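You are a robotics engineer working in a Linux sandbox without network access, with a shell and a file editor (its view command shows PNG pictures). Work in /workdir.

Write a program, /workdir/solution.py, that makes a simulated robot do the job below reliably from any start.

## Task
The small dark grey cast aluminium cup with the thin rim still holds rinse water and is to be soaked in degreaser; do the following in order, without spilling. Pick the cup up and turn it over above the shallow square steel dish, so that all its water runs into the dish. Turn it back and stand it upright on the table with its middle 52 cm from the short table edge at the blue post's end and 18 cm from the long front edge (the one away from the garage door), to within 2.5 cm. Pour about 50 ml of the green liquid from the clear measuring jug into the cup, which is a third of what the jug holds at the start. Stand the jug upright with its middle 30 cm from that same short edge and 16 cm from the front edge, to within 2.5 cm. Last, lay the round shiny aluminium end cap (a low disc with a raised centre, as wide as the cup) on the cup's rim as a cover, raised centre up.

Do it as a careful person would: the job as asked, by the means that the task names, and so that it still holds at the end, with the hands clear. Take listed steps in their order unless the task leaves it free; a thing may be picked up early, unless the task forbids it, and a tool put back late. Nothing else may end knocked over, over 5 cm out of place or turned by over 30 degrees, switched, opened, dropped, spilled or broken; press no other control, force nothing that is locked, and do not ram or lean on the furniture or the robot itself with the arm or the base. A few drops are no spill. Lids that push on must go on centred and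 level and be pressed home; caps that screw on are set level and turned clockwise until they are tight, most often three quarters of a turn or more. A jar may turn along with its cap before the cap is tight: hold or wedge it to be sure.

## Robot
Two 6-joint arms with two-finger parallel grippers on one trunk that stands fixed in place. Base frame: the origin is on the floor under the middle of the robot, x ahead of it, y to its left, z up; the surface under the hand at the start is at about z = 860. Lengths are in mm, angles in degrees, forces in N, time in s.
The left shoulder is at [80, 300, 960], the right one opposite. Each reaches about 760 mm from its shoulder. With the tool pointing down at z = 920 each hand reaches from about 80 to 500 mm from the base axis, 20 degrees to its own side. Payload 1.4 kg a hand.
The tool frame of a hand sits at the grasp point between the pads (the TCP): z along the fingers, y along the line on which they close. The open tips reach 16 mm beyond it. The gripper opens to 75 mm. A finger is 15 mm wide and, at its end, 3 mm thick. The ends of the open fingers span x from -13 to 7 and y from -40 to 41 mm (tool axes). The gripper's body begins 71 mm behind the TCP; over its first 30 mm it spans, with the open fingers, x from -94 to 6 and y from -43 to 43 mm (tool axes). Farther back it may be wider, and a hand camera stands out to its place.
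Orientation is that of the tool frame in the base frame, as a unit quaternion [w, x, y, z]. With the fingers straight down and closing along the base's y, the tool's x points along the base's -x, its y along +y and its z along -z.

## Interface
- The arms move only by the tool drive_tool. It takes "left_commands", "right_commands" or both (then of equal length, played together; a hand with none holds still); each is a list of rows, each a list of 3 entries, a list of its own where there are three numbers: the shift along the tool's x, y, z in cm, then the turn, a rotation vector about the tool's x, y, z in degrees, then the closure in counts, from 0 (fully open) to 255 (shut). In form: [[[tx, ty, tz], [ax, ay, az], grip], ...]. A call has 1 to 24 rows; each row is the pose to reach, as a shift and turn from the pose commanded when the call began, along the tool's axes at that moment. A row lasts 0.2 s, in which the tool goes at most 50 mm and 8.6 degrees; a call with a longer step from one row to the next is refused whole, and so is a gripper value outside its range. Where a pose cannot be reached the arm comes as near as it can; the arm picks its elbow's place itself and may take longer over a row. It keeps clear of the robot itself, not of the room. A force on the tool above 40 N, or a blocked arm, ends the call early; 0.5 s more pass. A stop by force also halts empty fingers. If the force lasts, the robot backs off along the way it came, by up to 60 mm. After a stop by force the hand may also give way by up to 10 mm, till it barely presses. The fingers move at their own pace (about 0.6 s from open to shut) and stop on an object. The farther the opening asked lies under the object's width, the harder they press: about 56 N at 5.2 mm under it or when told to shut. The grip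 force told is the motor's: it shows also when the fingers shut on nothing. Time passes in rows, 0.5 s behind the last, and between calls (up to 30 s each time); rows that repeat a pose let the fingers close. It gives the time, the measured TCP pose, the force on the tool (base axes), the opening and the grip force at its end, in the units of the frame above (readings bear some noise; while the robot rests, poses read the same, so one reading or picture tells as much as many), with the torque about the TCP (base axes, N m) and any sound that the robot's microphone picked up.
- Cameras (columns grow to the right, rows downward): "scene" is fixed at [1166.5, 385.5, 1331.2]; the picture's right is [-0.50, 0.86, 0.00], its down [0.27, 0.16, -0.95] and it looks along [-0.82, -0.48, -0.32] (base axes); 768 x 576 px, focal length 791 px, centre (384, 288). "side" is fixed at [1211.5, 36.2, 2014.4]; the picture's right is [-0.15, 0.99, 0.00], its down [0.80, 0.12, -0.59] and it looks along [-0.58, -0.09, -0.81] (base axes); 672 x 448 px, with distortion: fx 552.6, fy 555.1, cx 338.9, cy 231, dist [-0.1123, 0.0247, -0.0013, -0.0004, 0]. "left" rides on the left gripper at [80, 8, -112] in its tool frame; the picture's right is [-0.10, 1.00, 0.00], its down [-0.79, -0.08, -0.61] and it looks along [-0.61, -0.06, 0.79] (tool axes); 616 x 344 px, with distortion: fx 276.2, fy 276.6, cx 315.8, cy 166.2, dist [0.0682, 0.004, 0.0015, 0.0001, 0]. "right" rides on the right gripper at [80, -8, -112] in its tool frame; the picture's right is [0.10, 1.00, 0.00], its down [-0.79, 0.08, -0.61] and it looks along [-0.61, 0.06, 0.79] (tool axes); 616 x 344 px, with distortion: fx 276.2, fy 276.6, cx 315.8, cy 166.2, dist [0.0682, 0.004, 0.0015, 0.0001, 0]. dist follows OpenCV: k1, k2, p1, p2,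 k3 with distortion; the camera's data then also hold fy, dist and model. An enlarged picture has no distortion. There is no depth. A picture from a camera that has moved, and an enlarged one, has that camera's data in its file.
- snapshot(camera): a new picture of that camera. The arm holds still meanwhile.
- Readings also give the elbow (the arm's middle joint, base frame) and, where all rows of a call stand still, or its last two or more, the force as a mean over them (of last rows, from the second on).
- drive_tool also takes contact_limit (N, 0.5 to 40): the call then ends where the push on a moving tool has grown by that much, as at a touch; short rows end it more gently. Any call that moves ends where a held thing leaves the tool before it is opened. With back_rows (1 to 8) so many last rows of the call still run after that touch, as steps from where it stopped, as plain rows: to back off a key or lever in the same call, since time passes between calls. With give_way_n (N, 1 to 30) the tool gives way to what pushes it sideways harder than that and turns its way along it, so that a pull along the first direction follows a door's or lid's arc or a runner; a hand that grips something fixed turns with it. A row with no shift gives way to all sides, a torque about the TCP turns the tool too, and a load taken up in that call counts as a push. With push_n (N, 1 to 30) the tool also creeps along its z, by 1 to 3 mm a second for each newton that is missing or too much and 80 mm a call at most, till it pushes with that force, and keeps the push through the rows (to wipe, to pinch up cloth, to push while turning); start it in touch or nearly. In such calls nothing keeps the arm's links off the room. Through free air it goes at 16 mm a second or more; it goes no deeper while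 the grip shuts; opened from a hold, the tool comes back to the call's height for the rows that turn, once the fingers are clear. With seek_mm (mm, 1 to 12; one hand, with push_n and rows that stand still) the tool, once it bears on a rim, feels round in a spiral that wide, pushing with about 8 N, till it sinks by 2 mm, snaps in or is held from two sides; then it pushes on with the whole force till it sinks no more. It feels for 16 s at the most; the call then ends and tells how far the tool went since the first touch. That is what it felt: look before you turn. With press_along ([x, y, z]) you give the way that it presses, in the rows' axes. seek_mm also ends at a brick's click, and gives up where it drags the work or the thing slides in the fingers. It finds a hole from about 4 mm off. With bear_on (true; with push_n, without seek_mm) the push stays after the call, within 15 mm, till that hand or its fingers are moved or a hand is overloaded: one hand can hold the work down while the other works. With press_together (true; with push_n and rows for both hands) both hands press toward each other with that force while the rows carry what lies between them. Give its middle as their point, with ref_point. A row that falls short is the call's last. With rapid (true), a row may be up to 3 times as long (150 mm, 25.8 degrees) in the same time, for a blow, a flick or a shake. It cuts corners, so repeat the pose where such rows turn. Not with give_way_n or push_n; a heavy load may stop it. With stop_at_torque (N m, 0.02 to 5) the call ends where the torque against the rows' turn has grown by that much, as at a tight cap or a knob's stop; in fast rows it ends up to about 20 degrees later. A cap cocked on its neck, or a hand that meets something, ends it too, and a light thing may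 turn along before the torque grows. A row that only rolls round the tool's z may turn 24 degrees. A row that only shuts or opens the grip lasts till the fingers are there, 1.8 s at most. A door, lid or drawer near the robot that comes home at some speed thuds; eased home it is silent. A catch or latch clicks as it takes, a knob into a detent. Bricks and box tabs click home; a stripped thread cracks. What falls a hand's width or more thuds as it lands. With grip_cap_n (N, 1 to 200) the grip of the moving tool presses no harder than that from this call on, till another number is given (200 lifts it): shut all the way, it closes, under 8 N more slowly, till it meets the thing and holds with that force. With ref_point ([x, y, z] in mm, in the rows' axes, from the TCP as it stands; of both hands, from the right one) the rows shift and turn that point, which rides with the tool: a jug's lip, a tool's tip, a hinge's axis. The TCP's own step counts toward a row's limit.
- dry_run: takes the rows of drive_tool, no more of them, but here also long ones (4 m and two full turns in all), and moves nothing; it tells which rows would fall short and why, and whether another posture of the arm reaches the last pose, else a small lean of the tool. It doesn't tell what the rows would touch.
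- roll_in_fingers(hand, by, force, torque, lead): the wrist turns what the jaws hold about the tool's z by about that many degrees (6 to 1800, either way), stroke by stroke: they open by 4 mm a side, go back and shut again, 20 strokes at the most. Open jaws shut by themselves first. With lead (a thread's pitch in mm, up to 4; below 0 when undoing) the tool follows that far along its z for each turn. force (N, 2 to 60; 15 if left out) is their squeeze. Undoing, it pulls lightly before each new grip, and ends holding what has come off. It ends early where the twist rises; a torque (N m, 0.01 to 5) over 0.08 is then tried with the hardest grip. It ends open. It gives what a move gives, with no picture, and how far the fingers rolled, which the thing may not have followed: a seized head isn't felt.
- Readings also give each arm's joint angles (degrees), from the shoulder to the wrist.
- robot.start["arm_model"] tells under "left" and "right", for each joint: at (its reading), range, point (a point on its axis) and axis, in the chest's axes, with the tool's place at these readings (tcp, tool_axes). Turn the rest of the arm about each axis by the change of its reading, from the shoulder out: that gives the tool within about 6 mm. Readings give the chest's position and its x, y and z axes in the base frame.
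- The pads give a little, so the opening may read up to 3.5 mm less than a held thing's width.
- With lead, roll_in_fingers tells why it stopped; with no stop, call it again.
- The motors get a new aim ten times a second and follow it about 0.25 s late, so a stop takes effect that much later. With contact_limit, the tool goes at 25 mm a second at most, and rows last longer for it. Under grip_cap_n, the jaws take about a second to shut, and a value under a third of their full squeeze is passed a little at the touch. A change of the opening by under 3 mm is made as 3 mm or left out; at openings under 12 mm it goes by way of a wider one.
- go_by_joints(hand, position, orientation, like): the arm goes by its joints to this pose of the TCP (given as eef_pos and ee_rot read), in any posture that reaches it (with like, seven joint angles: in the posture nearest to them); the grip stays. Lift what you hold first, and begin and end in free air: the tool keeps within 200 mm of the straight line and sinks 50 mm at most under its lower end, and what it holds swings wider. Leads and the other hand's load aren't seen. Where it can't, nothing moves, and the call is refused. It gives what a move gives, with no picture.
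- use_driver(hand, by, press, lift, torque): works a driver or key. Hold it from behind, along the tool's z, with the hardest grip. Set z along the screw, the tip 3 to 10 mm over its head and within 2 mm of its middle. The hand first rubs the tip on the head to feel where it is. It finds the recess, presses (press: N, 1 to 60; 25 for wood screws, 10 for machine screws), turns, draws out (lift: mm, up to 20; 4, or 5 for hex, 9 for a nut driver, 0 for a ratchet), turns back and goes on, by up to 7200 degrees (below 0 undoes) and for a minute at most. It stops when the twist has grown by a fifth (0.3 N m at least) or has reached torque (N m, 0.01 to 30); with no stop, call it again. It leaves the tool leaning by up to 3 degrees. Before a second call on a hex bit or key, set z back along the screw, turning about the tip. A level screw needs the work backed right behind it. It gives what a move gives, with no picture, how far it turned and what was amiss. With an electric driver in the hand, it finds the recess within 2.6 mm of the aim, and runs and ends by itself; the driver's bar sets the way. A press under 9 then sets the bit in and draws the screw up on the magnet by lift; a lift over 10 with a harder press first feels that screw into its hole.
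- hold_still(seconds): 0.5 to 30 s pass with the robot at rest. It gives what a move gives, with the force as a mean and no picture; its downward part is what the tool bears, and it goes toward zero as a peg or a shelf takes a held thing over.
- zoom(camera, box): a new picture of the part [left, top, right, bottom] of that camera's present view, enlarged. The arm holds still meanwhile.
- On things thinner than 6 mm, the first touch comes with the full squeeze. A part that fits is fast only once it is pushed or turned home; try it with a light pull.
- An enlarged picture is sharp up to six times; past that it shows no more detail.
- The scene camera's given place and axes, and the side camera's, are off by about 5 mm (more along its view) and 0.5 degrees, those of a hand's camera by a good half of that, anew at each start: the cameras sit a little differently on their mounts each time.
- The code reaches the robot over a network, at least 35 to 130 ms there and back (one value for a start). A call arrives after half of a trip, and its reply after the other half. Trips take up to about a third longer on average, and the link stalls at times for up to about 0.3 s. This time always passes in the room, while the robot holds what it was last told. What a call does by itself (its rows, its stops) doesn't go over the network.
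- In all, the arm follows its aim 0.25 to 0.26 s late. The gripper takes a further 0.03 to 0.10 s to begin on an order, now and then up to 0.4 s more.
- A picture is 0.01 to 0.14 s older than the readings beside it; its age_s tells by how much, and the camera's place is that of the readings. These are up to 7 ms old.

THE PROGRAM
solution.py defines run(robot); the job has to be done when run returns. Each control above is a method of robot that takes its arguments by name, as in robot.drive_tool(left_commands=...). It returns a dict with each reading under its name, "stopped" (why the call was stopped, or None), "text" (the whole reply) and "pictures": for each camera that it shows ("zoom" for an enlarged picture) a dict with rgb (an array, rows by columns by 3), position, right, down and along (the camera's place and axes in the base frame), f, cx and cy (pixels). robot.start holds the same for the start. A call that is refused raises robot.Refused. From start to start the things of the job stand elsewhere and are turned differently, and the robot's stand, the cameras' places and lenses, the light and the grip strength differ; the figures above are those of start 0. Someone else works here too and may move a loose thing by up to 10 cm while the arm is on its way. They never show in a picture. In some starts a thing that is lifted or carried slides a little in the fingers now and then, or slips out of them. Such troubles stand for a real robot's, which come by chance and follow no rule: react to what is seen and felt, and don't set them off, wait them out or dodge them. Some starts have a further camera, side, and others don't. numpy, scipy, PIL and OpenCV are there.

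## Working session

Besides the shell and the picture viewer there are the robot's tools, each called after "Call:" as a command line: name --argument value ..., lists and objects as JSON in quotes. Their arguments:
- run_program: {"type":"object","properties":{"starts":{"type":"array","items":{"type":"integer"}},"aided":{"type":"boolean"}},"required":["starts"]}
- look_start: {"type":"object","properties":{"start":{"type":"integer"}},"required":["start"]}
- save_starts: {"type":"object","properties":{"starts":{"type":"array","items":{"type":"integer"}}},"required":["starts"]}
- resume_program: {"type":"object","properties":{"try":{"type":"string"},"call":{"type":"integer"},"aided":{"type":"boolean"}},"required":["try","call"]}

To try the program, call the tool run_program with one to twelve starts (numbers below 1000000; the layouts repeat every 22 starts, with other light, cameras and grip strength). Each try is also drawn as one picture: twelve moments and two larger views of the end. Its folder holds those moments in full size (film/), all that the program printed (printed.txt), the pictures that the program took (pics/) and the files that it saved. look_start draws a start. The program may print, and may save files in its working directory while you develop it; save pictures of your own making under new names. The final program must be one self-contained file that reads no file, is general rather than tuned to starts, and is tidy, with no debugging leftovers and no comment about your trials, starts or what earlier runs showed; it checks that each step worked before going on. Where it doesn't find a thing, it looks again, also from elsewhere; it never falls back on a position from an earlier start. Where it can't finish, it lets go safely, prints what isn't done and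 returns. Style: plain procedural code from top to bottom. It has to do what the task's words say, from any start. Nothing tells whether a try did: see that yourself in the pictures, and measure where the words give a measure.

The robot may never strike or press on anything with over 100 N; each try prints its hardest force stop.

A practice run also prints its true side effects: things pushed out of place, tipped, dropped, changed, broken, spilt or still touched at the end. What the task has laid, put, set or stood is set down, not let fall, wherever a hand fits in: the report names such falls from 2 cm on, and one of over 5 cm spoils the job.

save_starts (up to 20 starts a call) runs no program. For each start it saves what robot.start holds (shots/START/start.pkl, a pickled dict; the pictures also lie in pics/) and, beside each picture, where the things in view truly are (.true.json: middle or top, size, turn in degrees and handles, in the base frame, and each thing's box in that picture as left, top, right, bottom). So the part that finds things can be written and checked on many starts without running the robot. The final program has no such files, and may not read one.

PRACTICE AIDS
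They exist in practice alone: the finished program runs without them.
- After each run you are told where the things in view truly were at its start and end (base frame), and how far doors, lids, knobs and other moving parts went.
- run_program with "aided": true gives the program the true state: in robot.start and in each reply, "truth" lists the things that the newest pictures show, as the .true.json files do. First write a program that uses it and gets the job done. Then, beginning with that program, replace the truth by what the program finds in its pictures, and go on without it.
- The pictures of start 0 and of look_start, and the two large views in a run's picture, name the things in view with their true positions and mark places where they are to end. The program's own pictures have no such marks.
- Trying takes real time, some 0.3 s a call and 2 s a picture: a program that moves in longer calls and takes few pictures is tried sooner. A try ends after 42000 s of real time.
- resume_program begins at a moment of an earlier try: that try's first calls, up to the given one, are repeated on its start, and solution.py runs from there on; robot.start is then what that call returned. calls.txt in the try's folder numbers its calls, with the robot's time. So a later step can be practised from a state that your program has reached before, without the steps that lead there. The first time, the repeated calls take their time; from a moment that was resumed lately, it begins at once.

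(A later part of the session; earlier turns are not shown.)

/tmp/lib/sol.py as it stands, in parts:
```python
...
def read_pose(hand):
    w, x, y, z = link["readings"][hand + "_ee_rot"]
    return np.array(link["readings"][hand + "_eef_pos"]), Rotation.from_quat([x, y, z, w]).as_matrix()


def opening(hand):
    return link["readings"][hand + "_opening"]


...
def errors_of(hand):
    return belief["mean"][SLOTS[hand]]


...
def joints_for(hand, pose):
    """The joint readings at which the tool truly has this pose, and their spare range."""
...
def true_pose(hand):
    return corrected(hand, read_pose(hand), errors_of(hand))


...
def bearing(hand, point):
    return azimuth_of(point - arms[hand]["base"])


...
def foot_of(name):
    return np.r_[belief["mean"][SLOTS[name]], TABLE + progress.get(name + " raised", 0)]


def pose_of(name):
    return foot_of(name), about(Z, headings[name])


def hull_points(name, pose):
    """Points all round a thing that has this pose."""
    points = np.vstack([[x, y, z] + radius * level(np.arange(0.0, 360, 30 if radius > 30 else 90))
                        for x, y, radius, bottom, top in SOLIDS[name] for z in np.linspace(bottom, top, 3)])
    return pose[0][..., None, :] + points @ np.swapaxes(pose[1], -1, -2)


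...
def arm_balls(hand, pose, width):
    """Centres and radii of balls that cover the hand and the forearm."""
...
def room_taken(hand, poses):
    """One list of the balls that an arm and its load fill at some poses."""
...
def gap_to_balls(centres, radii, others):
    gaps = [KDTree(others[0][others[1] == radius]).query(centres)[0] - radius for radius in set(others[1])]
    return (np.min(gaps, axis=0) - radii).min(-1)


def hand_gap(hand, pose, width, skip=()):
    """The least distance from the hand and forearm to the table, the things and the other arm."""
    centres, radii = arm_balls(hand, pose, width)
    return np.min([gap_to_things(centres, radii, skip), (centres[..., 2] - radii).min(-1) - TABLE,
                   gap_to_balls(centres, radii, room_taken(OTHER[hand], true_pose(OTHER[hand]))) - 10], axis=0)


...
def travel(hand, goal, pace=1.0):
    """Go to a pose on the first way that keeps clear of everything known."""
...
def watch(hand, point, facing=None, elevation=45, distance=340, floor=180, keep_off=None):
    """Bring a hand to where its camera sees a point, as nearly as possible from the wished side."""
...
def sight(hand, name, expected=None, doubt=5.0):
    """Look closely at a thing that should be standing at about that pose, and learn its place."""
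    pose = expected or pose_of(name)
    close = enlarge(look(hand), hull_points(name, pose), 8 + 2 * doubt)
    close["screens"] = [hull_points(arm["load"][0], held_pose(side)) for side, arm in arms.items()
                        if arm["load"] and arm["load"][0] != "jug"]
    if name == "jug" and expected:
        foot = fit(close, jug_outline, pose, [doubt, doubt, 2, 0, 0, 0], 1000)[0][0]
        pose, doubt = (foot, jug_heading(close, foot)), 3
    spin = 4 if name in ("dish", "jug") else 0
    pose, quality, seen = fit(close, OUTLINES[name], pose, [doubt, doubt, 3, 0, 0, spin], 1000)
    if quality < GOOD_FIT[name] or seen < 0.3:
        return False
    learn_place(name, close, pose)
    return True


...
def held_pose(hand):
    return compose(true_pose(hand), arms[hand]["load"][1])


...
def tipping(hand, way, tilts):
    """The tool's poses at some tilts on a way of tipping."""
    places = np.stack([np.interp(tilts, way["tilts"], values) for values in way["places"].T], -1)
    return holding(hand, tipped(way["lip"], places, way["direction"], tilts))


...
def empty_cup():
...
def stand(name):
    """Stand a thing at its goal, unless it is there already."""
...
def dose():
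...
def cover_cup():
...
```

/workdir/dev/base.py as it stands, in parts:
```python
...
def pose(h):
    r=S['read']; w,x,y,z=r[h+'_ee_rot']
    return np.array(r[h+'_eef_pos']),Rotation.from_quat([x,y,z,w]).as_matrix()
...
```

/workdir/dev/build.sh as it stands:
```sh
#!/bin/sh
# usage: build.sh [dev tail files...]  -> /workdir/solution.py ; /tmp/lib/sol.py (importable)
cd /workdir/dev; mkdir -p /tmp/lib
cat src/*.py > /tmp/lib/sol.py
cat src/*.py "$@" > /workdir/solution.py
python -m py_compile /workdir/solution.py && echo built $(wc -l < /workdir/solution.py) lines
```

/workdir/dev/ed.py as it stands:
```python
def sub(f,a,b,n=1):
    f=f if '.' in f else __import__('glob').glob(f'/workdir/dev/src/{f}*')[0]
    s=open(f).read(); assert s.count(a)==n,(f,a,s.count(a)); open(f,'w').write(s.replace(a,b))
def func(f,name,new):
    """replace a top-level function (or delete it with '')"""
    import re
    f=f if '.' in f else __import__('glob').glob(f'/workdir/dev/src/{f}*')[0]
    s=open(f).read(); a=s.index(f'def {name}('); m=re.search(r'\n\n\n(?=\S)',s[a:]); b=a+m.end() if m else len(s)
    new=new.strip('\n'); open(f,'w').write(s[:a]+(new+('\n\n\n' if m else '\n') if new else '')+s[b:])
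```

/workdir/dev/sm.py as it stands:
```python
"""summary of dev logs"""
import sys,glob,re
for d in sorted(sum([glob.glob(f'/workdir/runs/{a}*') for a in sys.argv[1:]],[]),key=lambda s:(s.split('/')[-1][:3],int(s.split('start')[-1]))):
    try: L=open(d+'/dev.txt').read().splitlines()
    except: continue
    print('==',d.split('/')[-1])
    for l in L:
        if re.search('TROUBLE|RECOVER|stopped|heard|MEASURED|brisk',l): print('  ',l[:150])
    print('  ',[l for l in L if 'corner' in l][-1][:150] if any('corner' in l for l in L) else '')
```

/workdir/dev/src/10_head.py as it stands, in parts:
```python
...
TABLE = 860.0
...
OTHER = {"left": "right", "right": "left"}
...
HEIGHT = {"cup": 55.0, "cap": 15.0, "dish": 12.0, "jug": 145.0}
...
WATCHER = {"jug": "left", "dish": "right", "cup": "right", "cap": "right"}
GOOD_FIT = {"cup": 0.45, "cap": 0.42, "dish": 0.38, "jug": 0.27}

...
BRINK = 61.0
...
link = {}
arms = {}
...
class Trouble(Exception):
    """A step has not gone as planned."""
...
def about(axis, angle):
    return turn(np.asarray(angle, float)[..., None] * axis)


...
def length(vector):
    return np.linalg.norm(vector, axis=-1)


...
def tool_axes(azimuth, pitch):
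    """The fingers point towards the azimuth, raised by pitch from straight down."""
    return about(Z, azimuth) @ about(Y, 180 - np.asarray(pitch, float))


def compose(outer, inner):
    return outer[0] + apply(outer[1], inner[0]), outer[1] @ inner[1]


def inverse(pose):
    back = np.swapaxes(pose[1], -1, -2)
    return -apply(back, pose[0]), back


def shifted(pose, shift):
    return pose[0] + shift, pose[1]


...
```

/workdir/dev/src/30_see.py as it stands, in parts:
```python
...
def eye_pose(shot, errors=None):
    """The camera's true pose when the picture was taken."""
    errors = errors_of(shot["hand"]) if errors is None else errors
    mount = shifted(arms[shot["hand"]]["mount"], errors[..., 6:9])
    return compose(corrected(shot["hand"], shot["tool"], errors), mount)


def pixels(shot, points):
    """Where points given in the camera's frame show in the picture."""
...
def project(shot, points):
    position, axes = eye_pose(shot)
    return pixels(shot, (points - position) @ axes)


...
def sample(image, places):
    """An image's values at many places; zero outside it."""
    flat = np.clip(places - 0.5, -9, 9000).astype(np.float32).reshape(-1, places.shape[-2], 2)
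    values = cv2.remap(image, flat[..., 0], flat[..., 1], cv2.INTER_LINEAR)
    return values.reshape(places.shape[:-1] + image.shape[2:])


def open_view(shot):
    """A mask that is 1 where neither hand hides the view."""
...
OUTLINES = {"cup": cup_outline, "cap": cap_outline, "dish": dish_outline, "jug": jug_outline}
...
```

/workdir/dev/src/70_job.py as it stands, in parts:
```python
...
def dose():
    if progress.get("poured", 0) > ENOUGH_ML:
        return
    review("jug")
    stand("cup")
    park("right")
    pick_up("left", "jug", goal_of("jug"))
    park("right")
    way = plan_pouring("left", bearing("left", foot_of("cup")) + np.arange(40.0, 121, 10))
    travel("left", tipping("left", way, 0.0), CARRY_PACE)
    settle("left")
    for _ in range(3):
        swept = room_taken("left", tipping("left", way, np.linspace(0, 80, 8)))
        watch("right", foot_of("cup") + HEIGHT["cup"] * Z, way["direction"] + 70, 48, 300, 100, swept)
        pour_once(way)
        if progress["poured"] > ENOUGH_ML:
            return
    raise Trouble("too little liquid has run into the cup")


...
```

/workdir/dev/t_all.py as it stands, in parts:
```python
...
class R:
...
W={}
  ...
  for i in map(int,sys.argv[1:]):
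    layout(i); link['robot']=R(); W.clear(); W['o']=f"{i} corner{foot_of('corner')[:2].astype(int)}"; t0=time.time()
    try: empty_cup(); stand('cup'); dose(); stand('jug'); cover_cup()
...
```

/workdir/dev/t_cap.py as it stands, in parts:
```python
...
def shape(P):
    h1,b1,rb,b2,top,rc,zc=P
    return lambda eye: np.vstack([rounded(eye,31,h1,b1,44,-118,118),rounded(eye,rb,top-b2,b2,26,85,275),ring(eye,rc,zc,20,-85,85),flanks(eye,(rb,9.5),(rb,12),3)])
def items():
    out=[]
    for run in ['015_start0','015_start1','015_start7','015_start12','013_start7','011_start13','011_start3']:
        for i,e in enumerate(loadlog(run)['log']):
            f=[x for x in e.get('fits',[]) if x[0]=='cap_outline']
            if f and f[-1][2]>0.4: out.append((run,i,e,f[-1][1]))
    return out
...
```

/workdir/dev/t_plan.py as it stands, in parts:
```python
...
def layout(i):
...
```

```bash
cd /workdir/dev; cat > t_vis.py <<'EOF'
"""whole job offline; how much of each thing is in view at each check"""
from t_all import *
def fake(h):
    p=dict(link['start']['pictures'][h]); other=arm_balls(OTHER[h],true_pose(OTHER[h]),opening(OTHER[h]))
    return {**p,'hand':h,'tool':read_pose(h),'opening':opening(h),'other arm':other,'fields':{}}
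def seen(h,n,pose,screens=False):
    k=fake(h)
    if screens: k['screens']=[hull_points(a['load'][0],held_pose(s)) for s,a in arms.items() if a['load'] and a['load'][0]!='jug']
    L=OUTLINES[n](compose(inverse(pose),eye_pose(k))[0]); v=eye_pose(k)[0]-pose[0]
    return f"{100*sample(open_view(k),project(k,pose[0]+L[:,:3]@pose[1].T)).mean():.0f}"
def fseat(h):
    n=arms[h]['load'][0]; W['v']+=f" {n[0].upper() if n!='cap' else 'K'}{seen(OTHER[h] if n=='jug' else h,n,held_pose(h))}"; return True
def fsight(h,n,*a,**k):
    W['v']+=f" {n[0] if n!='cap' else 'k'}{seen(h,n,pose_of(n),True)}"; return True
sol.check_seat=fseat; sol.sight=fsight
for i in map(int,sys.argv[1:]):
    layout(i); link['start']=link['robot'].start; link['robot']=R(); W.clear(); W['o']=''; W['v']=f'{i}:'
    try: empty_cup(); stand('cup'); dose(); stand('jug'); cover_cup()
    except Trouble as e: W['v']+=f' TROUBLE {e}'
    print(W['v'],flush=True)
EOF
(python t_vis.py 0 1 2 3 4 5 6 7 8 9 10 > /tmp/v1.txt 2>&1 &  python t_vis.py 11 12 13 14 15 16 17 18 19 20 21 > /tmp/v2.txt 2>&1; wait); cat /tmp/v1.txt /tmp/v2.txt
```

```text
0: c100 c100 c82 C53 C53 d51 C53 C53 C53 c100 d100 c100 k100 j96 j69 j64 J42 c100 J39 J38 J43 J48 J48 J41 J42 j78 j78 d100 c100 k100 k100 k100 k100 K83 K83 K83 c86 K83 c61 k100
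1: c100 c100 c82 C54 C54 d50 C54 C54 C54 c100 d100 c100 k100 j92 j69 j64 J43 c100 J49 J33 J34 J38 J38 J50 J50 j81 j81 d100 c100 k100 k100 k100 k100 K83 K83 K83 c86 K83 c61 k100
2: c100 c100 c83 C53 C53 d55 C53 C53 C53 c100 d100 c100 k100 j93 j69 j64 J47 c100 J50 J33 J34 J38 J38 J45 J44 j80 j80 d100 c100 k100 k100 k100 k100 K82 K82 K82 c86 K82 c61 k100
3: c100 c100 c82 C52 C52 d53 C52 C52 C52 c100 d100 c100 k100 j92 j69 j64 J44 c100 J73 J68 J71 J70 J70 J45 J44 j80 j80 d100 c100 k100 k100 k100 k100 K82 K82 K82 c86 K82 c61 k100
4: c100 c100 c82 C54 C54 d54 C54 C54 C54 c100 d100 c100 k100 j91 j69 j64 J42 c100 J71 J67 J69 J69 J69 J46 J44 j81 j81 d100 c100 k100 k100 k100 k100 K83 K83 K83 c86 K83 c61 k100
5: c100 c100 c82 C52 C52 d53 C52 C52 C52 c100 d100 c100 k100 j93 j70 j64 J45 c100 J50 J33 J34 J38 J38 J45 J44 j80 j80 d100 c100 k100 k100 k100 k100 K83 K83 K83 c86 K83 c61 k100
6: c100 c100 c83 C53 C53 d42 C53 C53 C53 c100 d100 c100 k100 j94 j70 j64 J38 c100 J41 J34 J36 J41 J41 J43 J41 j81 j81 d100 c100 k100 k100 k100 k100 K84 K84 K84 c84 K84 c68 k100
7: c100 c100 c83 C53 C53 d52 C53 C53 C53 c100 d100 c100 k100 j92 j69 j64 J51 c100 J49 J32 J34 J38 J38 J50 J50 j81 j81 d100 c100 k100 k100 k100 k100 K82 K82 K82 c86 K82 c61 k100
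8: c100 c100 c82 C52 C52 d51 C52 C52 C52 c100 d100 c100 k100 j95 j69 j64 J46 c100 J72 J69 J71 J69 J69 J46 J43 j79 j79 d100 c100 k100 k100 k100 k100 K83 K83 K83 c86 K83 c61 k100
9: c100 c100 c82 C54 C54 d48 C54 C54 C54 c100 d100 c100 k100 j94 j70 j64 J42 c100 J39 J39 J44 J50 J50 J41 J42 j77 j77 d100 c100 k100 k100 k100 k100 K83 K83 K83 c86 K83 c62 k100
10: c100 c100 c82 C52 C52 d53 C52 C52 C52 c100 d100 c100 k100 j94 j69 j64 J45 c100 J48 J33 J34 J39 J39 J46 J43 j80 j80 d100 c100 k100 k100 k100 k100 K83 K83 K83 c86 K83 c62 k100
11: c100 c100 c82 C53 C53 d56 C53 C53 C53 c100 d100 c100 k100 j93 j70 j64 J45 c100 J39 J39 J44 J50 J50 J42 J42 j78 j78 d100 c100 k100 k100 k100 k100 K83 K83 K83 c86 K83 c61 k100
12: c100 c100 c84 C53 C53 d40 C53 C53 C53 c100 d100 c100 k100 j94 j70 j64 J47 c100 J40 J34 J35 J41 J41 J43 J40 j81 j81 d100 c100 k100 k100 k100 k100 K84 K84 K84 c84 K84 c68 k100
13: c100 c100 c82 C54 C54 d53 C54 C54 C54 c100 d100 c100 k100 j91 j70 j64 J47 c100 J49 J32 J34 J38 J38 J50 J50 j81 j81 d100 c100 k100 k100 k100 k100 K83 K83 K83 c86 K83 c61 k100
14: c100 c100 c82 C53 C53 d43 C53 C53 C53 c100 d100 c100 k100 j93 j69 j64 J50 c100 J41 J34 J35 J40 J40 J43 J41 j81 j81 d100 c100 k100 k100 k100 k100 K85 K85 K85 c84 K85 c68 k100
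15: c100 c100 c82 C53 C53 d42 C53 C53 C53 c100 d100 c100 k100 j93 j70 j65 J46 c100 J39 J39 J44 J50 J50 J42 J41 j78 j78 d100 c100 k100 k100 k100 k100 K83 K83 K83 c86 K83 c61 k100
16: c100 c100 c82 C54 C54 d41 C54 C54 C54 c100 d100 c100 k100 j91 j69 j64 J47 c100 J72 J74 J70 J70 J70 J47 J46 j81 j81 d100 c100 k100 k100 k100 k100 K84 K84 K84 c82 K84 c72 k100
17: c100 c100 c82 C53 C53 d53 C53 C53 C53 c100 d100 c100 k100 j96 j69 j63 J42 c100 J40 J39 J44 J48 J48 J41 J41 j78 j78 d100 c100 k100 k100 k100 k100 K83 K83 K83 c86 K83 c61 k100
18: c100 c100 c83 C53 C53 d55 C53 C53 C53 c100 d100 c100 k100 j92 j69 j64 J42 c100 J71 J67 J69 J69 J69 J45 J43 j81 j81 d100 c100 k100 k100 k100 k100 K82 K82 K82 c86 K82 c62 k100
19: c100 c100 c83 C53 C53 d53 C53 C53 C53 c100 d100 c100 k100 j93 j69 j64 J47 c100 J44 J35 J35 J39 J39 J42 J41 j80 j80 d100 c100 k100 k100 k100 k100 K84 K84 K84 c86 K84 c65 k100
20: c100 c100 c83 C54 C54 d45 C54 C54 C54 c100 d100 c100 k100 j97 j70 j64 J50 c100 J39 J39 J44 J50 J50 J41 J42 j78 j78 d100 c100 k100 k100 k100 k100 K83 K83 K83 c86 K83 c61 k100
21: c100 c100 c83 C53 C53 d45 C53 C53 C53 c100 d100 c100 k100 j91 j69 j64 J42 c100 J50 J35 J35 J39 J39 J46 J44 j80 j80 d100 c100 k100 k100 k100 k100 K82 K82 K82 c86 K82 c62 k100
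```

```bash
cd /workdir/dev; for r in 015_start1 015_start0; do python show.py $r | tr ' ' '\n' | sed -n 48,66p | tr '\n' ' '; echo; done; python show.py 015_start1 3 520 50 52 56 51 53 57 015_start0:51 015_start0:53 015_start0:57
```

```text
47:sight/enlarge/shoot 48:sight/look/shoot 49:sight/enlarge/shoot 50:check_seat/look/shoot 51:check_seat/enlarge/shoot 52:check_seat/look/shoot 53:check_seat/enlarge/shoot 54:check_seat/look/shoot 55:check_seat/enlarge/shoot 56:check_seat/look/shoot 57:check_seat/enlarge/shoot 58:check_seat/look/shoot 59:check_seat/enlarge/shoot 60:pouredscene 61:measure_liquid/look/shoot 62:measure_liquid/enlarge/shoot 63:check_seat/look/shoot 64:check_seat/enlarge/shoot 65:check_seat/look/shoot 
47:sight/enlarge/shoot 48:sight/look/shoot 49:sight/enlarge/shoot 50:check_seat/look/shoot 51:check_seat/enlarge/shoot 52:check_seat/look/shoot 53:check_seat/enlarge/shoot 54:check_seat/look/shoot 55:check_seat/enlarge/shoot 56:check_seat/look/shoot 57:check_seat/enlarge/shoot 58:check_seat/look/shoot 59:check_seat/enlarge/shoot 60:pouredscene 61:measure_liquid/look/shoot 62:measure_liquid/enlarge/shoot 63:check_seat/look/shoot 64:check_seat/enlarge/shoot 65:check_seat/look/shoot 
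```

View /tmp/a.png

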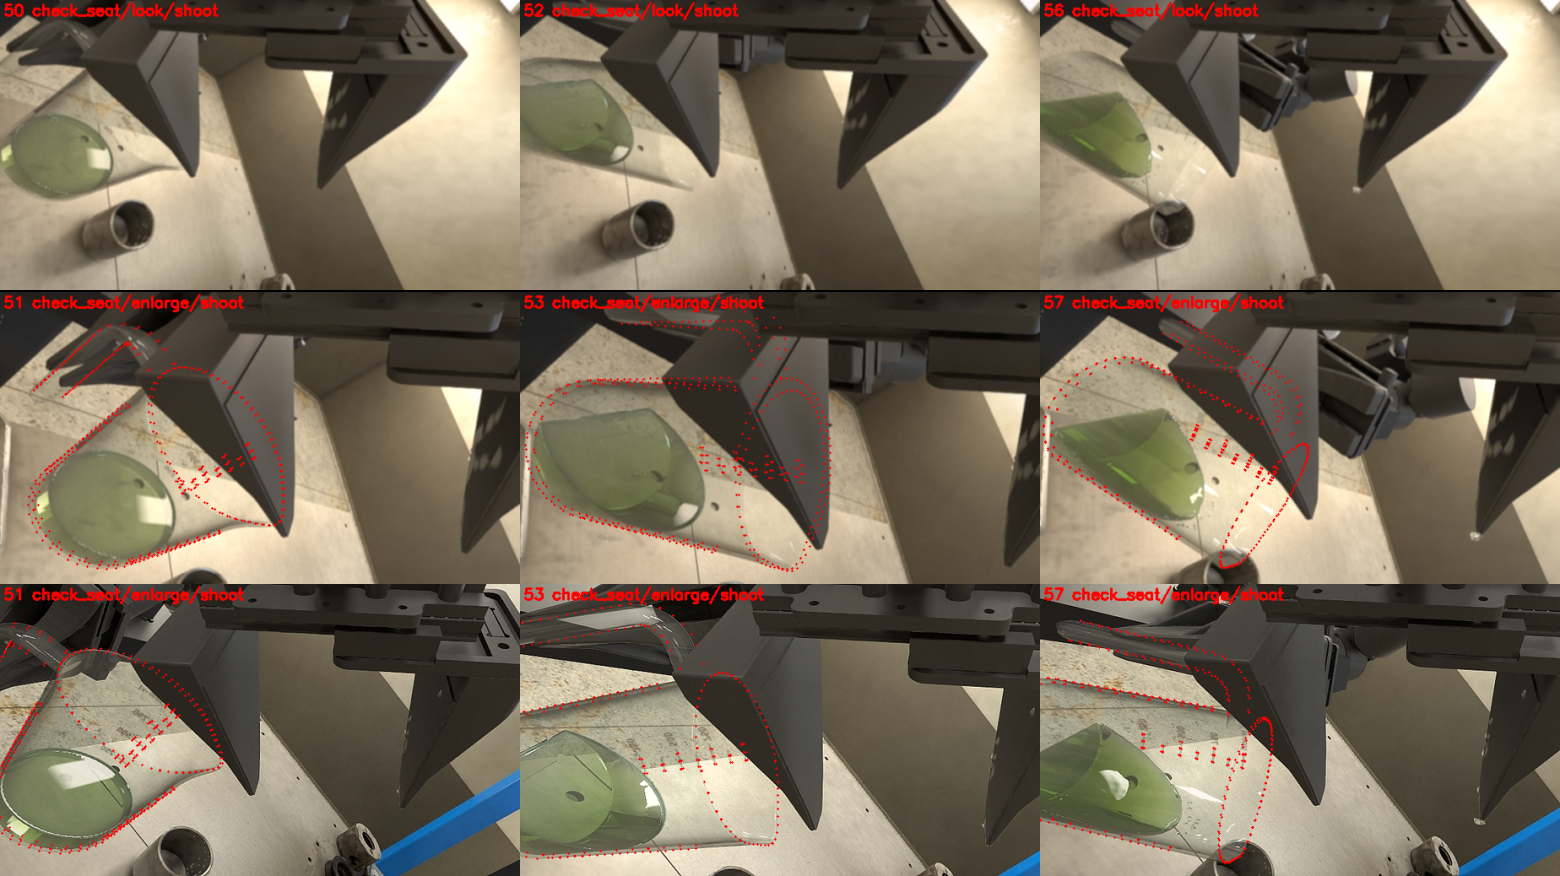

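```bash
cd /workdir/dev; cat > /tmp/e.py <<'EOF'
import sys; sys.path.insert(0,'/workdir/dev')
from ed import *
func('30','open_view','''def past_fingers(picture, hand, width):
    """A mask that is 1 where a hand, opened so wide, does not hide its camera's view."""
    position, axes = shifted(arms[hand]["mount"], errors_of(hand)[6:9])
    profile = [(16, -6, 4), (-15, -27, 9), (-36, -48, 16), (-58, -94, 27), (-72, -94, 27)]
    blocks = [[(x, y, z) for x in (-94, 12) for y in (-50, 50) for z in (-58, -100)]]
    for side in (-1, 1):
        for pair in zip(profile, profile[1:]):
            blocks.append([(x, side * y, z) for z, back, thick in pair
                           for x in (back, 8) for y in (width / 2, width / 2 + thick)])
    mask = np.ones(picture["rgb"].shape[:2], np.float32)
    for block in blocks:
        corners = pixels(picture, (np.array(block, float) - position) @ axes)
        cv2.fillConvexPoly(mask, cv2.convexHull(corners.astype(np.int32)), 0)
    return mask


def open_view(shot):
    """A mask that is 1 where nothing of the robot hides the view."""
    mask = past_fingers(shot, shot["hand"], shot["opening"])
    position, axes = eye_pose(shot)
    for centre, radius in zip((shot["other arm"][0] - position) @ axes, shot["other arm"][1]):
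        if centre[2] > 0.5 * length(centre):
            place = np.clip(pixels(shot, centre), -9000, 9000).astype(int).tolist()
            cv2.circle(mask, place, int(radius * shot["f"] / centre[2]), 0, -1)
    for points in shot.get("screens", ()):
        cv2.fillConvexPoly(mask, cv2.convexHull(project(shot, points).astype(np.int32)), 0)
    size = 2 * int(shot["f"] / 90) + 1
    return cv2.erode(mask, np.ones((size, size), np.uint8))
''')
func('40','watch','''def watch(hand, point, facing=None, elevation=45, distance=340, floor=180, keep_off=None, also=None):
    """Bring a hand to where its camera sees a point, as nearly as possible from the wished side.

    The hand stays out of the balls in keep_off, and has as many as it can of further points in view.
    """
    facing = bearing(hand, point) if facing is None else facing
    choices = (range(-40, 41, 10), (-18, -11, -5, 0, 5), (0, 50, 100, 170, 250), range(-80, 81, 20),
               range(-28, 29, 14), (11, 19))
    changes = np.stack(np.meshgrid(*choices), -1).reshape(-1, 6)
    azimuth, elevation, distance, spin, aside, down = (changes + [facing, elevation, distance, 0.0, 0, 0]).T
    line = tool_axes(azimuth, 90 - elevation)
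    axes = line @ about(Z, spin) @ about(X, aside) @ about(Y, down)
    tools = point - distance[:, None] * line[..., 2] - axes @ arms[hand]["mount"][0], axes
    room = np.min([joints_for(hand, tools)[1], hand_gap(hand, tools, opening(hand)) - 20,
                   tools[0][:, 2] - TABLE - floor, foot_of("corner")[0] + 240 - tools[0][:, 0]], axis=0)
    if keep_off:
        room = np.minimum(room, gap_to_balls(*arm_balls(hand, tools, opening(hand)), keep_off) - 25)
    cost = np.abs(changes) @ [0.2, 0, 0.04, 0.03, 0.15, -0.5] + 0.06 * changes[:, 1] ** 2
    if also is not None:
        picture, eyes = link["robot"].start["pictures"][hand], compose(tools, arms[hand]["mount"])
        places = pixels(picture, (also - eyes[0][:, None]) @ eyes[1])
        cost -= 50 * sample(past_fingers(picture, hand, opening(hand)), places).mean(1)
    best = (8 * np.minimum(room, 6) - cost).argmax()
    if room[best] < 0:
        raise Trouble(f"the {hand} camera has no clear view")
    travel(hand, (tools[0][best], axes[best]))
''')
sub('70','''        swept = room_taken("left", tipping("left", way, np.linspace(0, 80, 8)))
        watch("right", foot_of("cup") + HEIGHT["cup"] * Z, way["direction"] + 70, 48, 300, 100, swept)
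''','''        swept = room_taken("left", tipping("left", way, np.linspace(0, 80, 8)))
        at_brink = compose(tipping("left", way, BRINK), arms["left"]["load"][1])
        both = np.vstack([hull_points("jug", at_brink)[::2], hull_points("cup", pose_of("cup"))])
        watch("right", foot_of("cup") + HEIGHT["cup"] * Z, way["direction"] + 70, 48, 300, 100, swept, both)
''')
EOF
python /tmp/e.py; ./build.sh hooks.py x7.py; sed -i "s/link\['start'\]=link\['robot'\].start; link\['robot'\]=R()/link['start']=R.start=link['robot'].start; link['robot']=R()/" t_vis.py; sed -i "s/layout(i); link\['robot'\]=R()/layout(i); R.start=link['robot'].start; link['robot']=R()/" t_all.py; (python t_vis.py 0 1 3 6  > /tmp/v1.txt 2>&1 &  python t_vis.py 12 16 19 21 > /tmp/v2.txt 2>&1; wait); cat /tmp/v1.txt /tmp/v2.txt
```

```text
built 1676 lines
0: c100 c100 c82 C53 C53 d51 C53 C53 C53 c100 d100 c100 k100 j96 j69 j64 J42 c100 J73 J76 J73 J73 J73 J41 J42 j78 j78 d100 c100 k100 k100 k100 k100 K83 K83 K83 c86 K83 c61 k100
1: c100 c100 c82 C54 C54 d50 C54 C54 C54 c100 d100 c100 k100 j92 j69 j64 J43 c100 J74 J78 J77 J74 J74 J50 J50 j81 j81 d100 c100 k100 k100 k100 k100 K83 K83 K83 c86 K83 c61 k100
3: c100 c100 c82 C52 C52 d53 C52 C52 C52 c100 d100 c100 k100 j92 j69 j64 J44 c100 J73 J68 J71 J70 J70 J45 J44 j80 j80 d100 c100 k100 k100 k100 k100 K82 K82 K82 c86 K82 c61 k100
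6: c100 c100 c83 C53 C53 d42 C53 C53 C53 c100 d100 c100 k100 j94 j70 j64 J38 c100 J71 J75 J69 J67 J67 J43 J41 j81 j81 d100 c100 k100 k100 k100 k100 K84 K84 K84 c84 K84 c68 k100
12: c100 c100 c84 C53 C53 d40 C53 C53 C53 c100 d100 c100 k100 j94 j70 j64 J47 c100 J71 J75 J69 J66 J66 J43 J40 j81 j81 d100 c100 k100 k100 k100 k100 K84 K84 K84 c84 K84 c68 k100
16: c100 c100 c82 C54 C54 d41 C54 C54 C54 c100 d100 c100 k100 j91 j69 j64 J47 c100 J72 J74 J70 J70 J70 J47 J46 j81 j81 d100 c100 k100 k100 k100 k100 K84 K84 K84 c82 K84 c72 k100
19: c100 c100 c83 C53 C53 d53 C53 C53 C53 c100 d100 c100 k100 j93 j69 j64 J47 c100 J71 J75 J69 J67 J67 J42 J41 j80 j80 d100 c100 k100 k100 k100 k100 K84 K84 K84 c86 K84 c65 k100
21: c100 c100 c83 C53 C53 d45 C53 C53 C53 c100 d100 c100 k100 j91 j69 j64 J42 c100 J75 J79 J77 J75 J75 J46 J44 j80 j80 d100 c100 k100 k100 k100 k100 K82 K82 K82 c86 K82 c62 k100
```

```bash
cd /workdir/dev; cat > /tmp/e.py <<'EOF'
import sys; sys.path.insert(0,'/workdir/dev')
from ed import *
sub('40','seen < 0.3','seen < LEAST_SEEN')
sub('50','seen < 0.3','seen < LEAST_SEEN')
sub('10','GOOD_FIT = {','LEAST_SEEN = 0.22\nGOOD_FIT = {')
EOF
python /tmp/e.py; ./build.sh hooks.py x7.py
```

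```text
built 1677 lines
```

Call:
run_program --starts '[6,9,12,14,16,3]' --aided true

```text
start 6: the program ran to its end; ended at 717 s after 447 calls; force stops 0; side effects: none; picture: runs/017_start6/film.png
truly, at the start (base frame, mm): cast filter bowl middle [577.0, -20.0, 888.0], turned 37.0 degrees; square weighing dish middle [542.0, -175.0, 866.0], turned 97.0 degrees; table front strip top [575.0, -220.0, 860.0], turned -90.0 degrees; measuring jug middle [680.0, 357.0, 932.0], turned -90.0 degrees; round bearing end cap middle [690.0, -50.0, 868.0], turned -90.0 degrees; set-screw shaft collar middle [750.0, -430.0, 867.0], turned -90.0 degrees; steel spur gear middle [775.0, -355.0, 874.0], turned -90.0 degrees; tin with rust-guard oil middle [765.0, -545.0, 882.0], turned -90.0 degrees
truly, at the end (base frame, mm): cast filter bowl middle [621.0, 48.0, 888.0], turned 36.0 degrees; square weighing dish middle [542.0, -175.0, 866.0], turned 97.0 degrees; table front strip top [575.0, -220.0, 860.0], turned -90.0 degrees; measuring jug middle [600.0, 259.0, 932.0], turned -86.0 degrees; round bearing end cap middle [626.0, 48.0, 923.0], turned -78.0 degrees
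truly, parts that move: bearing inner ring turns from 0 (shut) to 360 (open) degrees: 0 at the start, 0 to 0 on the way, 0 at the end; grease gun nozzle slides from 0 (shut) to 14 (open) mm: -0 at the start, -0 to -0 on the way, -0 at the end; long puller jaw turns from -4 (shut) to 45 (open) degrees: -0 at the start, -0 to -0 on the way, -0 at the end; short puller jaw turns from -4 (shut) to 45 (open) degrees: -0 at the start, -0 to -0 on the way, -0 at the end; puller forcing screw turns from 0 (shut) to 6912 (open) degrees: 1440 at the start, 1440 to 1440 on the way, 1440 at the end
Trouble: the jug is not seen beside the cup.
Done. The cup holds about 46 ml.

start 9: the program ran to its end; ended at 670 s after 437 calls; force stops 0; side effects: none; picture: runs/017_start9/film.png
truly, at the start (base frame, mm): cast filter bowl middle [549.0, -31.0, 888.0], turned -72.0 degrees; square weighing dish middle [567.0, -396.0, 866.0], turned -175.0 degrees; table front strip top [525.0, -320.0, 860.0], turned -90.0 degrees; measuring jug middle [593.0, 151.0, 932.0], turned -90.0 degrees; round bearing end cap middle [640.0, -150.0, 868.0], turned -90.0 degrees; steel spur gear middle [725.0, -455.0, 874.0], turned -90.0 degrees; set-screw shaft collar middle [700.0, -530.0, 867.0], turned -90.0 degrees; dark v-belt sheave middle [804.0, 252.0, 872.0], turned -90.0 degrees; split coupling cover middle [810.0, 376.0, 892.0], turned -90.0 degrees
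truly, at the end (base frame, mm): cast filter bowl middle [579.0, -51.0, 888.0], turned -87.0 degrees; square weighing dish middle [567.0, -396.0, 866.0], turned -175.0 degrees; table front strip top [525.0, -320.0, 860.0], turned -90.0 degrees; measuring jug middle [550.0, 159.0, 932.0], turned -75.0 degrees; round bearing end cap middle [577.0, -51.0, 923.0], turned -75.0 degrees; bearing inner ring middle [821.0, 113.0, 892.0], turned to 0.0 degrees (shut 0.0, open 360.0)
truly, parts that move: bearing inner ring turns from 0 (shut) to 360 (open) degrees: 0 at the start, 0 to 0 on the way, 0 at the end; grease gun nozzle slides from 0 (shut) to 14 (open) mm: -0 at the start, -0 to -0 on the way, -0 at the end; long puller jaw turns from -4 (shut) to 45 (open) degrees: -0 at the start, -0 to -0 on the way, -0 at the end; short puller jaw turns from -4 (shut) to 45 (open) degrees: -0 at the start, -0 to -0 on the way, -0 at the end
Trouble: the jug does not stand at its goal.
Trouble: the right arm stopped: stopped in row 5 (right hand): the held thing left the tool; the commanded pose is now the measured one.
Trouble: the cap does not lie on the cup's rim.
Done. The cup holds about 46 ml.

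start 12: the program ran to its end; ended at 340 s after 234 calls; force stops 0; side effects: filter bowl tipped; spilled 40 ml or g; something was spilt; picture: runs/017_start12/film.png
truly, at the start (base frame, mm): cast filter bowl middle [580.0, -12.0, 888.0], turned 36.0 degrees; square weighing dish middle [630.0, -197.0, 866.0], turned 0.0 degrees; table front strip top [575.0, -220.0, 860.0], turned -90.0 degrees; measuring jug middle [683.0, 256.0, 932.0], turned -90.0 degrees; round bearing end cap middle [690.0, -50.0, 868.0], turned -90.0 degrees; set-screw shaft collar middle [750.0, -430.0, 867.0], turned -90.0 degrees; steel spur gear middle [775.0, -355.0, 874.0], turned -90.0 degrees; tin with rust-guard oil middle [765.0, -545.0, 882.0], turned -90.0 degrees
truly, at the end (base frame, mm): cast filter bowl middle [612.0, 48.0, 891.0], turned 13.0 degrees; square weighing dish middle [630.0, -197.0, 866.0], turned 0.0 degrees; table front strip top [575.0, -220.0, 860.0], turned -90.0 degrees; measuring jug middle [683.0, 256.0, 932.0], turned -90.0 degrees; round bearing end cap middle [690.0, -50.0, 868.0], turned -90.0 degrees
truly, parts that move: bearing inner ring turns from 0 (shut) to 360 (open) degrees: 0 at the start, 0 to 0 on the way, 0 at the end; grease gun nozzle slides from 0 (shut) to 14 (open) mm: -0 at the start, -0 to -0 on the way, -0 at the end
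Trouble: the right arm stopped: stopped in row 6 (right hand): the held thing left the tool; the commanded pose is now the measured one.
Trouble: the cup cannot be found.
Trouble: the cup cannot be found.
Trouble: the cup cannot be found.
Not done: emptying the cup, standing the cup at its place, pouring the degreaser, standing the jug at its place, covering the cup.

start 14: the program ran to its end; ended at 487 s after 321 calls; force stops 0; side effects: none; picture: runs/017_start14/film.png
truly, at the start (base frame, mm): cast filter bowl middle [527.0, 61.0, 888.0], turned 14.0 degrees; square weighing dish middle [505.0, -149.0, 866.0], turned -121.0 degrees; table front strip top [575.0, -220.0, 860.0], turned -90.0 degrees; measuring jug middle [561.0, 255.0, 932.0], turned -90.0 degrees; round bearing end cap middle [690.0, -50.0, 868.0], turned -90.0 degrees; set-screw shaft collar middle [750.0, -430.0, 867.0], turned -90.0 degrees; steel spur gear middle [775.0, -355.0, 874.0], turned -90.0 degrees; tin with rust-guard oil middle [765.0, -545.0, 882.0], turned -90.0 degrees
truly, at the end (base frame, mm): cast filter bowl middle [620.0, 54.0, 888.0], turned 8.0 degrees; square weighing dish middle [505.0, -149.0, 866.0], turned -121.0 degrees; table front strip top [575.0, -220.0, 860.0], turned -90.0 degrees; measuring jug middle [595.0, 257.0, 932.0], turned -90.0 degrees; round bearing end cap middle [617.0, 53.0, 923.0], turned -65.0 degrees
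truly, parts that move: bearing inner ring turns from 0 (shut) to 360 (open) degrees: 0 at the start, 0 to 0 on the way, 0 at the end; long puller jaw turns from -4 (shut) to 45 (open) degrees: -0 at the start, -0 to -0 on the way, -0 at the end
Done. The cup holds about 43 ml.

start 16: the program ran to its end; ended at 583 s after 376 calls; force stops 0; side effects: none; picture: runs/017_start16/film.png
truly, at the start (base frame, mm): cast filter bowl middle [580.0, -137.0, 888.0], turned -56.0 degrees; square weighing dish middle [561.0, -284.0, 866.0], turned -143.0 degrees; table front strip top [625.0, -270.0, 860.0], turned -90.0 degrees; measuring jug middle [647.0, 309.0, 932.0], turned -90.0 degrees; round bearing end cap middle [703.0, -187.0, 868.0], turned 160.0 degrees; steel spur gear middle [825.0, -405.0, 874.0], turned -90.0 degrees
truly, at the end (base frame, mm): cast filter bowl middle [671.0, 3.0, 888.0], turned -49.0 degrees; square weighing dish middle [561.0, -284.0, 866.0], turned -143.0 degrees; table front strip top [625.0, -270.0, 860.0], turned -90.0 degrees; measuring jug middle [650.0, 209.0, 932.0], turned -90.0 degrees; round bearing end cap middle [676.0, 7.0, 923.0], turned 161.0 degrees
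truly, parts that move: bearing inner ring turns from 0 (shut) to 360 (open) degrees: 0 at the start, 0 to 0 on the way, 0 at the end; long puller jaw turns from -4 (shut) to 45 (open) degrees: -0 at the start, -0 to -0 on the way, -0 at the end; short puller jaw turns from -4 (shut) to 45 (open) degrees: -0 at the start, -0 to -0 on the way, -0 at the end
Trouble: the cap does not lie on the cup's rim.
Done. The cup holds about 55 ml.

start 3: the program ran to its end; ended at 613 s after 420 calls; force stops 0; side effects: none; picture: runs/017_start3/film.png
truly, at the start (base frame, mm): cast filter bowl middle [558.0, 13.0, 888.0], turned -92.0 degrees; square weighing dish middle [458.0, -187.0, 866.0], turned -40.0 degrees; table front strip top [475.0, -270.0, 860.0], turned -90.0 degrees; measuring jug middle [488.0, 287.0, 932.0], turned -90.0 degrees; round bearing end cap middle [590.0, -100.0, 868.0], turned -90.0 degrees; steel spur gear middle [675.0, -405.0, 874.0], turned -90.0 degrees; set-screw shaft collar middle [650.0, -480.0, 867.0], turned -90.0 degrees; dark v-belt sheave middle [754.0, 302.0, 872.0], turned -90.0 degrees
truly, at the end (base frame, mm): cast filter bowl middle [523.0, 2.0, 888.0], turned -94.0 degrees; square weighing dish middle [458.0, -187.0, 866.0], turned -40.0 degrees; table front strip top [475.0, -270.0, 860.0], turned -90.0 degrees; measuring jug middle [507.0, 208.0, 932.0], turned -89.0 degrees; round bearing end cap middle [522.0, 1.0, 923.0], turned -81.0 degrees; set-screw shaft collar middle [650.0, -480.0, 867.0], turned -90.0 degrees
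truly, parts that move: bearing inner ring turns from 0 (shut) to 360 (open) degrees: 0 at the start, 0 to 0 on the way, 0 at the end; short puller jaw turns from -4 (shut) to 45 (open) degrees: -0 at the start, -0 to -0 on the way, -0 at the end; long puller jaw turns from -4 (shut) to 45 (open) degrees: -0 at the start, -0 to -0 on the way, -0 at the end
Trouble: the right arm stopped: stopped in row 8 (right hand): the held thing left the tool; the commanded pose is now the measured one.
Done. The cup holds about 48 ml.
```

```bash
cd /workdir/dev; python sm.py 017
```

```text
== 017_start3
   [199 336.0] brisk 75.05 left err [4.2, -1.1, -1.6] F [3.3, -1.5, -3.2] open 9.60 jug at [373.3, -78.8, 919.3] tilt 56.72 true 56 cerr [0.1, 1.8, 1.6]
   [209 348.1] MEASURED 41.87
   [247 401.9] brisk 74.20 left err [2.6, 1.2, 0.6] F [4.4, -2.4, -2.9] open 9.60 jug at [372.3, -76.7, 921.4] tilt 56.61 true 56 cerr [0.7, 1.3, 0.8]
   [259 416.2] MEASURED 48.03
   [328 508.9] stopped stopped in row 8 (right hand): the held thing left the tool; the commanded pose is now the measured one
   [328 511.5] TROUBLE in pick_up the right arm stopped: stopped in row 8 (right hand): the held thing left the tool; the commanded pose is now the measu
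   [328 511.5] TROUBLE in cover_cup the right arm stopped: stopped in row 8 (right hand): the held thing left the tool; the commanded pose is now the mea
   [328 511.5] RECOVER
   [417 612.4] corner [1.7, -7.5] jug [3.9 1.2] dish [-1.8 -3.7] cup [-0.6 -0.9] cap [-1.6 -1.3]
== 017_start6
   [189 323.6] TROUBLE in dose the jug is not seen beside the cup
   [189 323.6] RECOVER
   [331 569.3] brisk 75.05 left err [7.3, 0.1, -2.0] F [5.4, -1.6, -3.8] open 9.50 jug at [488.1, -52.2, 918.7] tilt 56.30 true 57 cerr [-0.7, 2.2, 0.4]
   [343 583.2] MEASURED 45.57
   [444 717.2] corner [-0.1, -10.1] jug [ 2.7 -1.3] dish [-3.4 -1.3] cup [-1.2  1.1] cap [-2.7  0.9]
== 017_start9
   [199 347.0] brisk 75.05 left err [5.9, -1.5, -2.7] F [4.9, -2.1, -2.5] open 9.60 jug at [435.2, -131.0, 918.0] tilt 56.64 true 57 cerr [18.4, 1.4, -1.
   [209 359.4] MEASURED 45.57
   [236 409.7] TROUBLE in stand the jug does not stand at its goal
   [236 409.7] RECOVER
   [327 535.1] stopped stopped in row 5 (right hand): the held thing left the tool; the commanded pose is now the measured one
   [327 538.5] TROUBLE in pick_up the right arm stopped: stopped in row 5 (right hand): the held thing left the tool; the commanded pose is now the measu
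   [327 538.5] TROUBLE in cover_cup the right arm stopped: stopped in row 5 (right hand): the held thing left the tool; the commanded pose is now the mea
   [327 538.5] RECOVER
   [419 648.6] TROUBLE in cover_cup the cap does not lie on the cup's rim
   [419 648.6] RECOVER
   [434 669.4] corner [3.2, -10.0] jug [ 3.9 -3.5] dish [-0.1  0.9] cup [5.6 0.2] cap [11.8 -1.2]
== 017_start12
   [61 79.2] stopped stopped in row 6 (right hand): the held thing left the tool; the commanded pose is now the measured one
   [61 83.3] TROUBLE in empty_cup the right arm stopped: stopped in row 6 (right hand): the held thing left the tool; the commanded pose is now the measu
   [61 83.3] RECOVER
   [120 169.8] TROUBLE in search the cup cannot be found
   [120 169.8] TROUBLE in recover the cup cannot be found
   [120 169.8] RECOVER
   [174 251.4] TROUBLE in search the cup cannot be found
   [174 251.4] TROUBLE in recover the cup cannot be found
   [174 251.4] RECOVER
   [229 335.4] TROUBLE in search the cup cannot be found
   [229 335.4] TROUBLE in recover the cup cannot be found
   [35 57.8] corner [0.0, -7.9] jug [ 6.2 -0.4] dish [-4.8 -2.2] cup [-3.7 -1.9] cap [-4.5  1.6]
== 017_start14
   [213 347.3] brisk 75.05 left err [3.1, 0.6, -2.2] F [2.5, -0.3, -3.3] open 9.40 jug at [483.9, -49.9, 918.5] tilt 56.39 true 57 cerr [2.1, -0.4, 1.2]
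   [223 359.4] MEASURED 43.10
   [318 486.3] corner [-0.3, -7.1] jug [ 3.  -0.5] dish [-2.3 -3.9] cup [-0.9 -2.5] cap [-0.7 -1.8]
== 017_start16
   [201 347.8] brisk 75.05 left err [3.7, 1.7, 4.3] F [9.6, -5.1, -2.9] open 9.50 jug at [533.9, -92.4, 925.2] tilt 56.34 true 56 cerr [1.5, 0.5, 0.8]
   [213 361.8] MEASURED 39.41
   [250 415.4] brisk 74.68 left err [3.9, 1.3, -3.0] F [6.6, -3.2, -2.3] open 9.50 jug at [531.9, -92.0, 917.8] tilt 57.01 true 57 cerr [2.3, 4.7, -2.1]
   [262 429.6] MEASURED 55.42
   [356 560.7] TROUBLE in cover_cup the cap does not lie on the cup's rim
   [356 560.7] RECOVER
   [373 582.4] corner [-0.2, -6.6] jug [ 3.4 -1.4] dish [-3.8 -0.4] cup [0.9 0.4] cap [-0.3  1. ]
```

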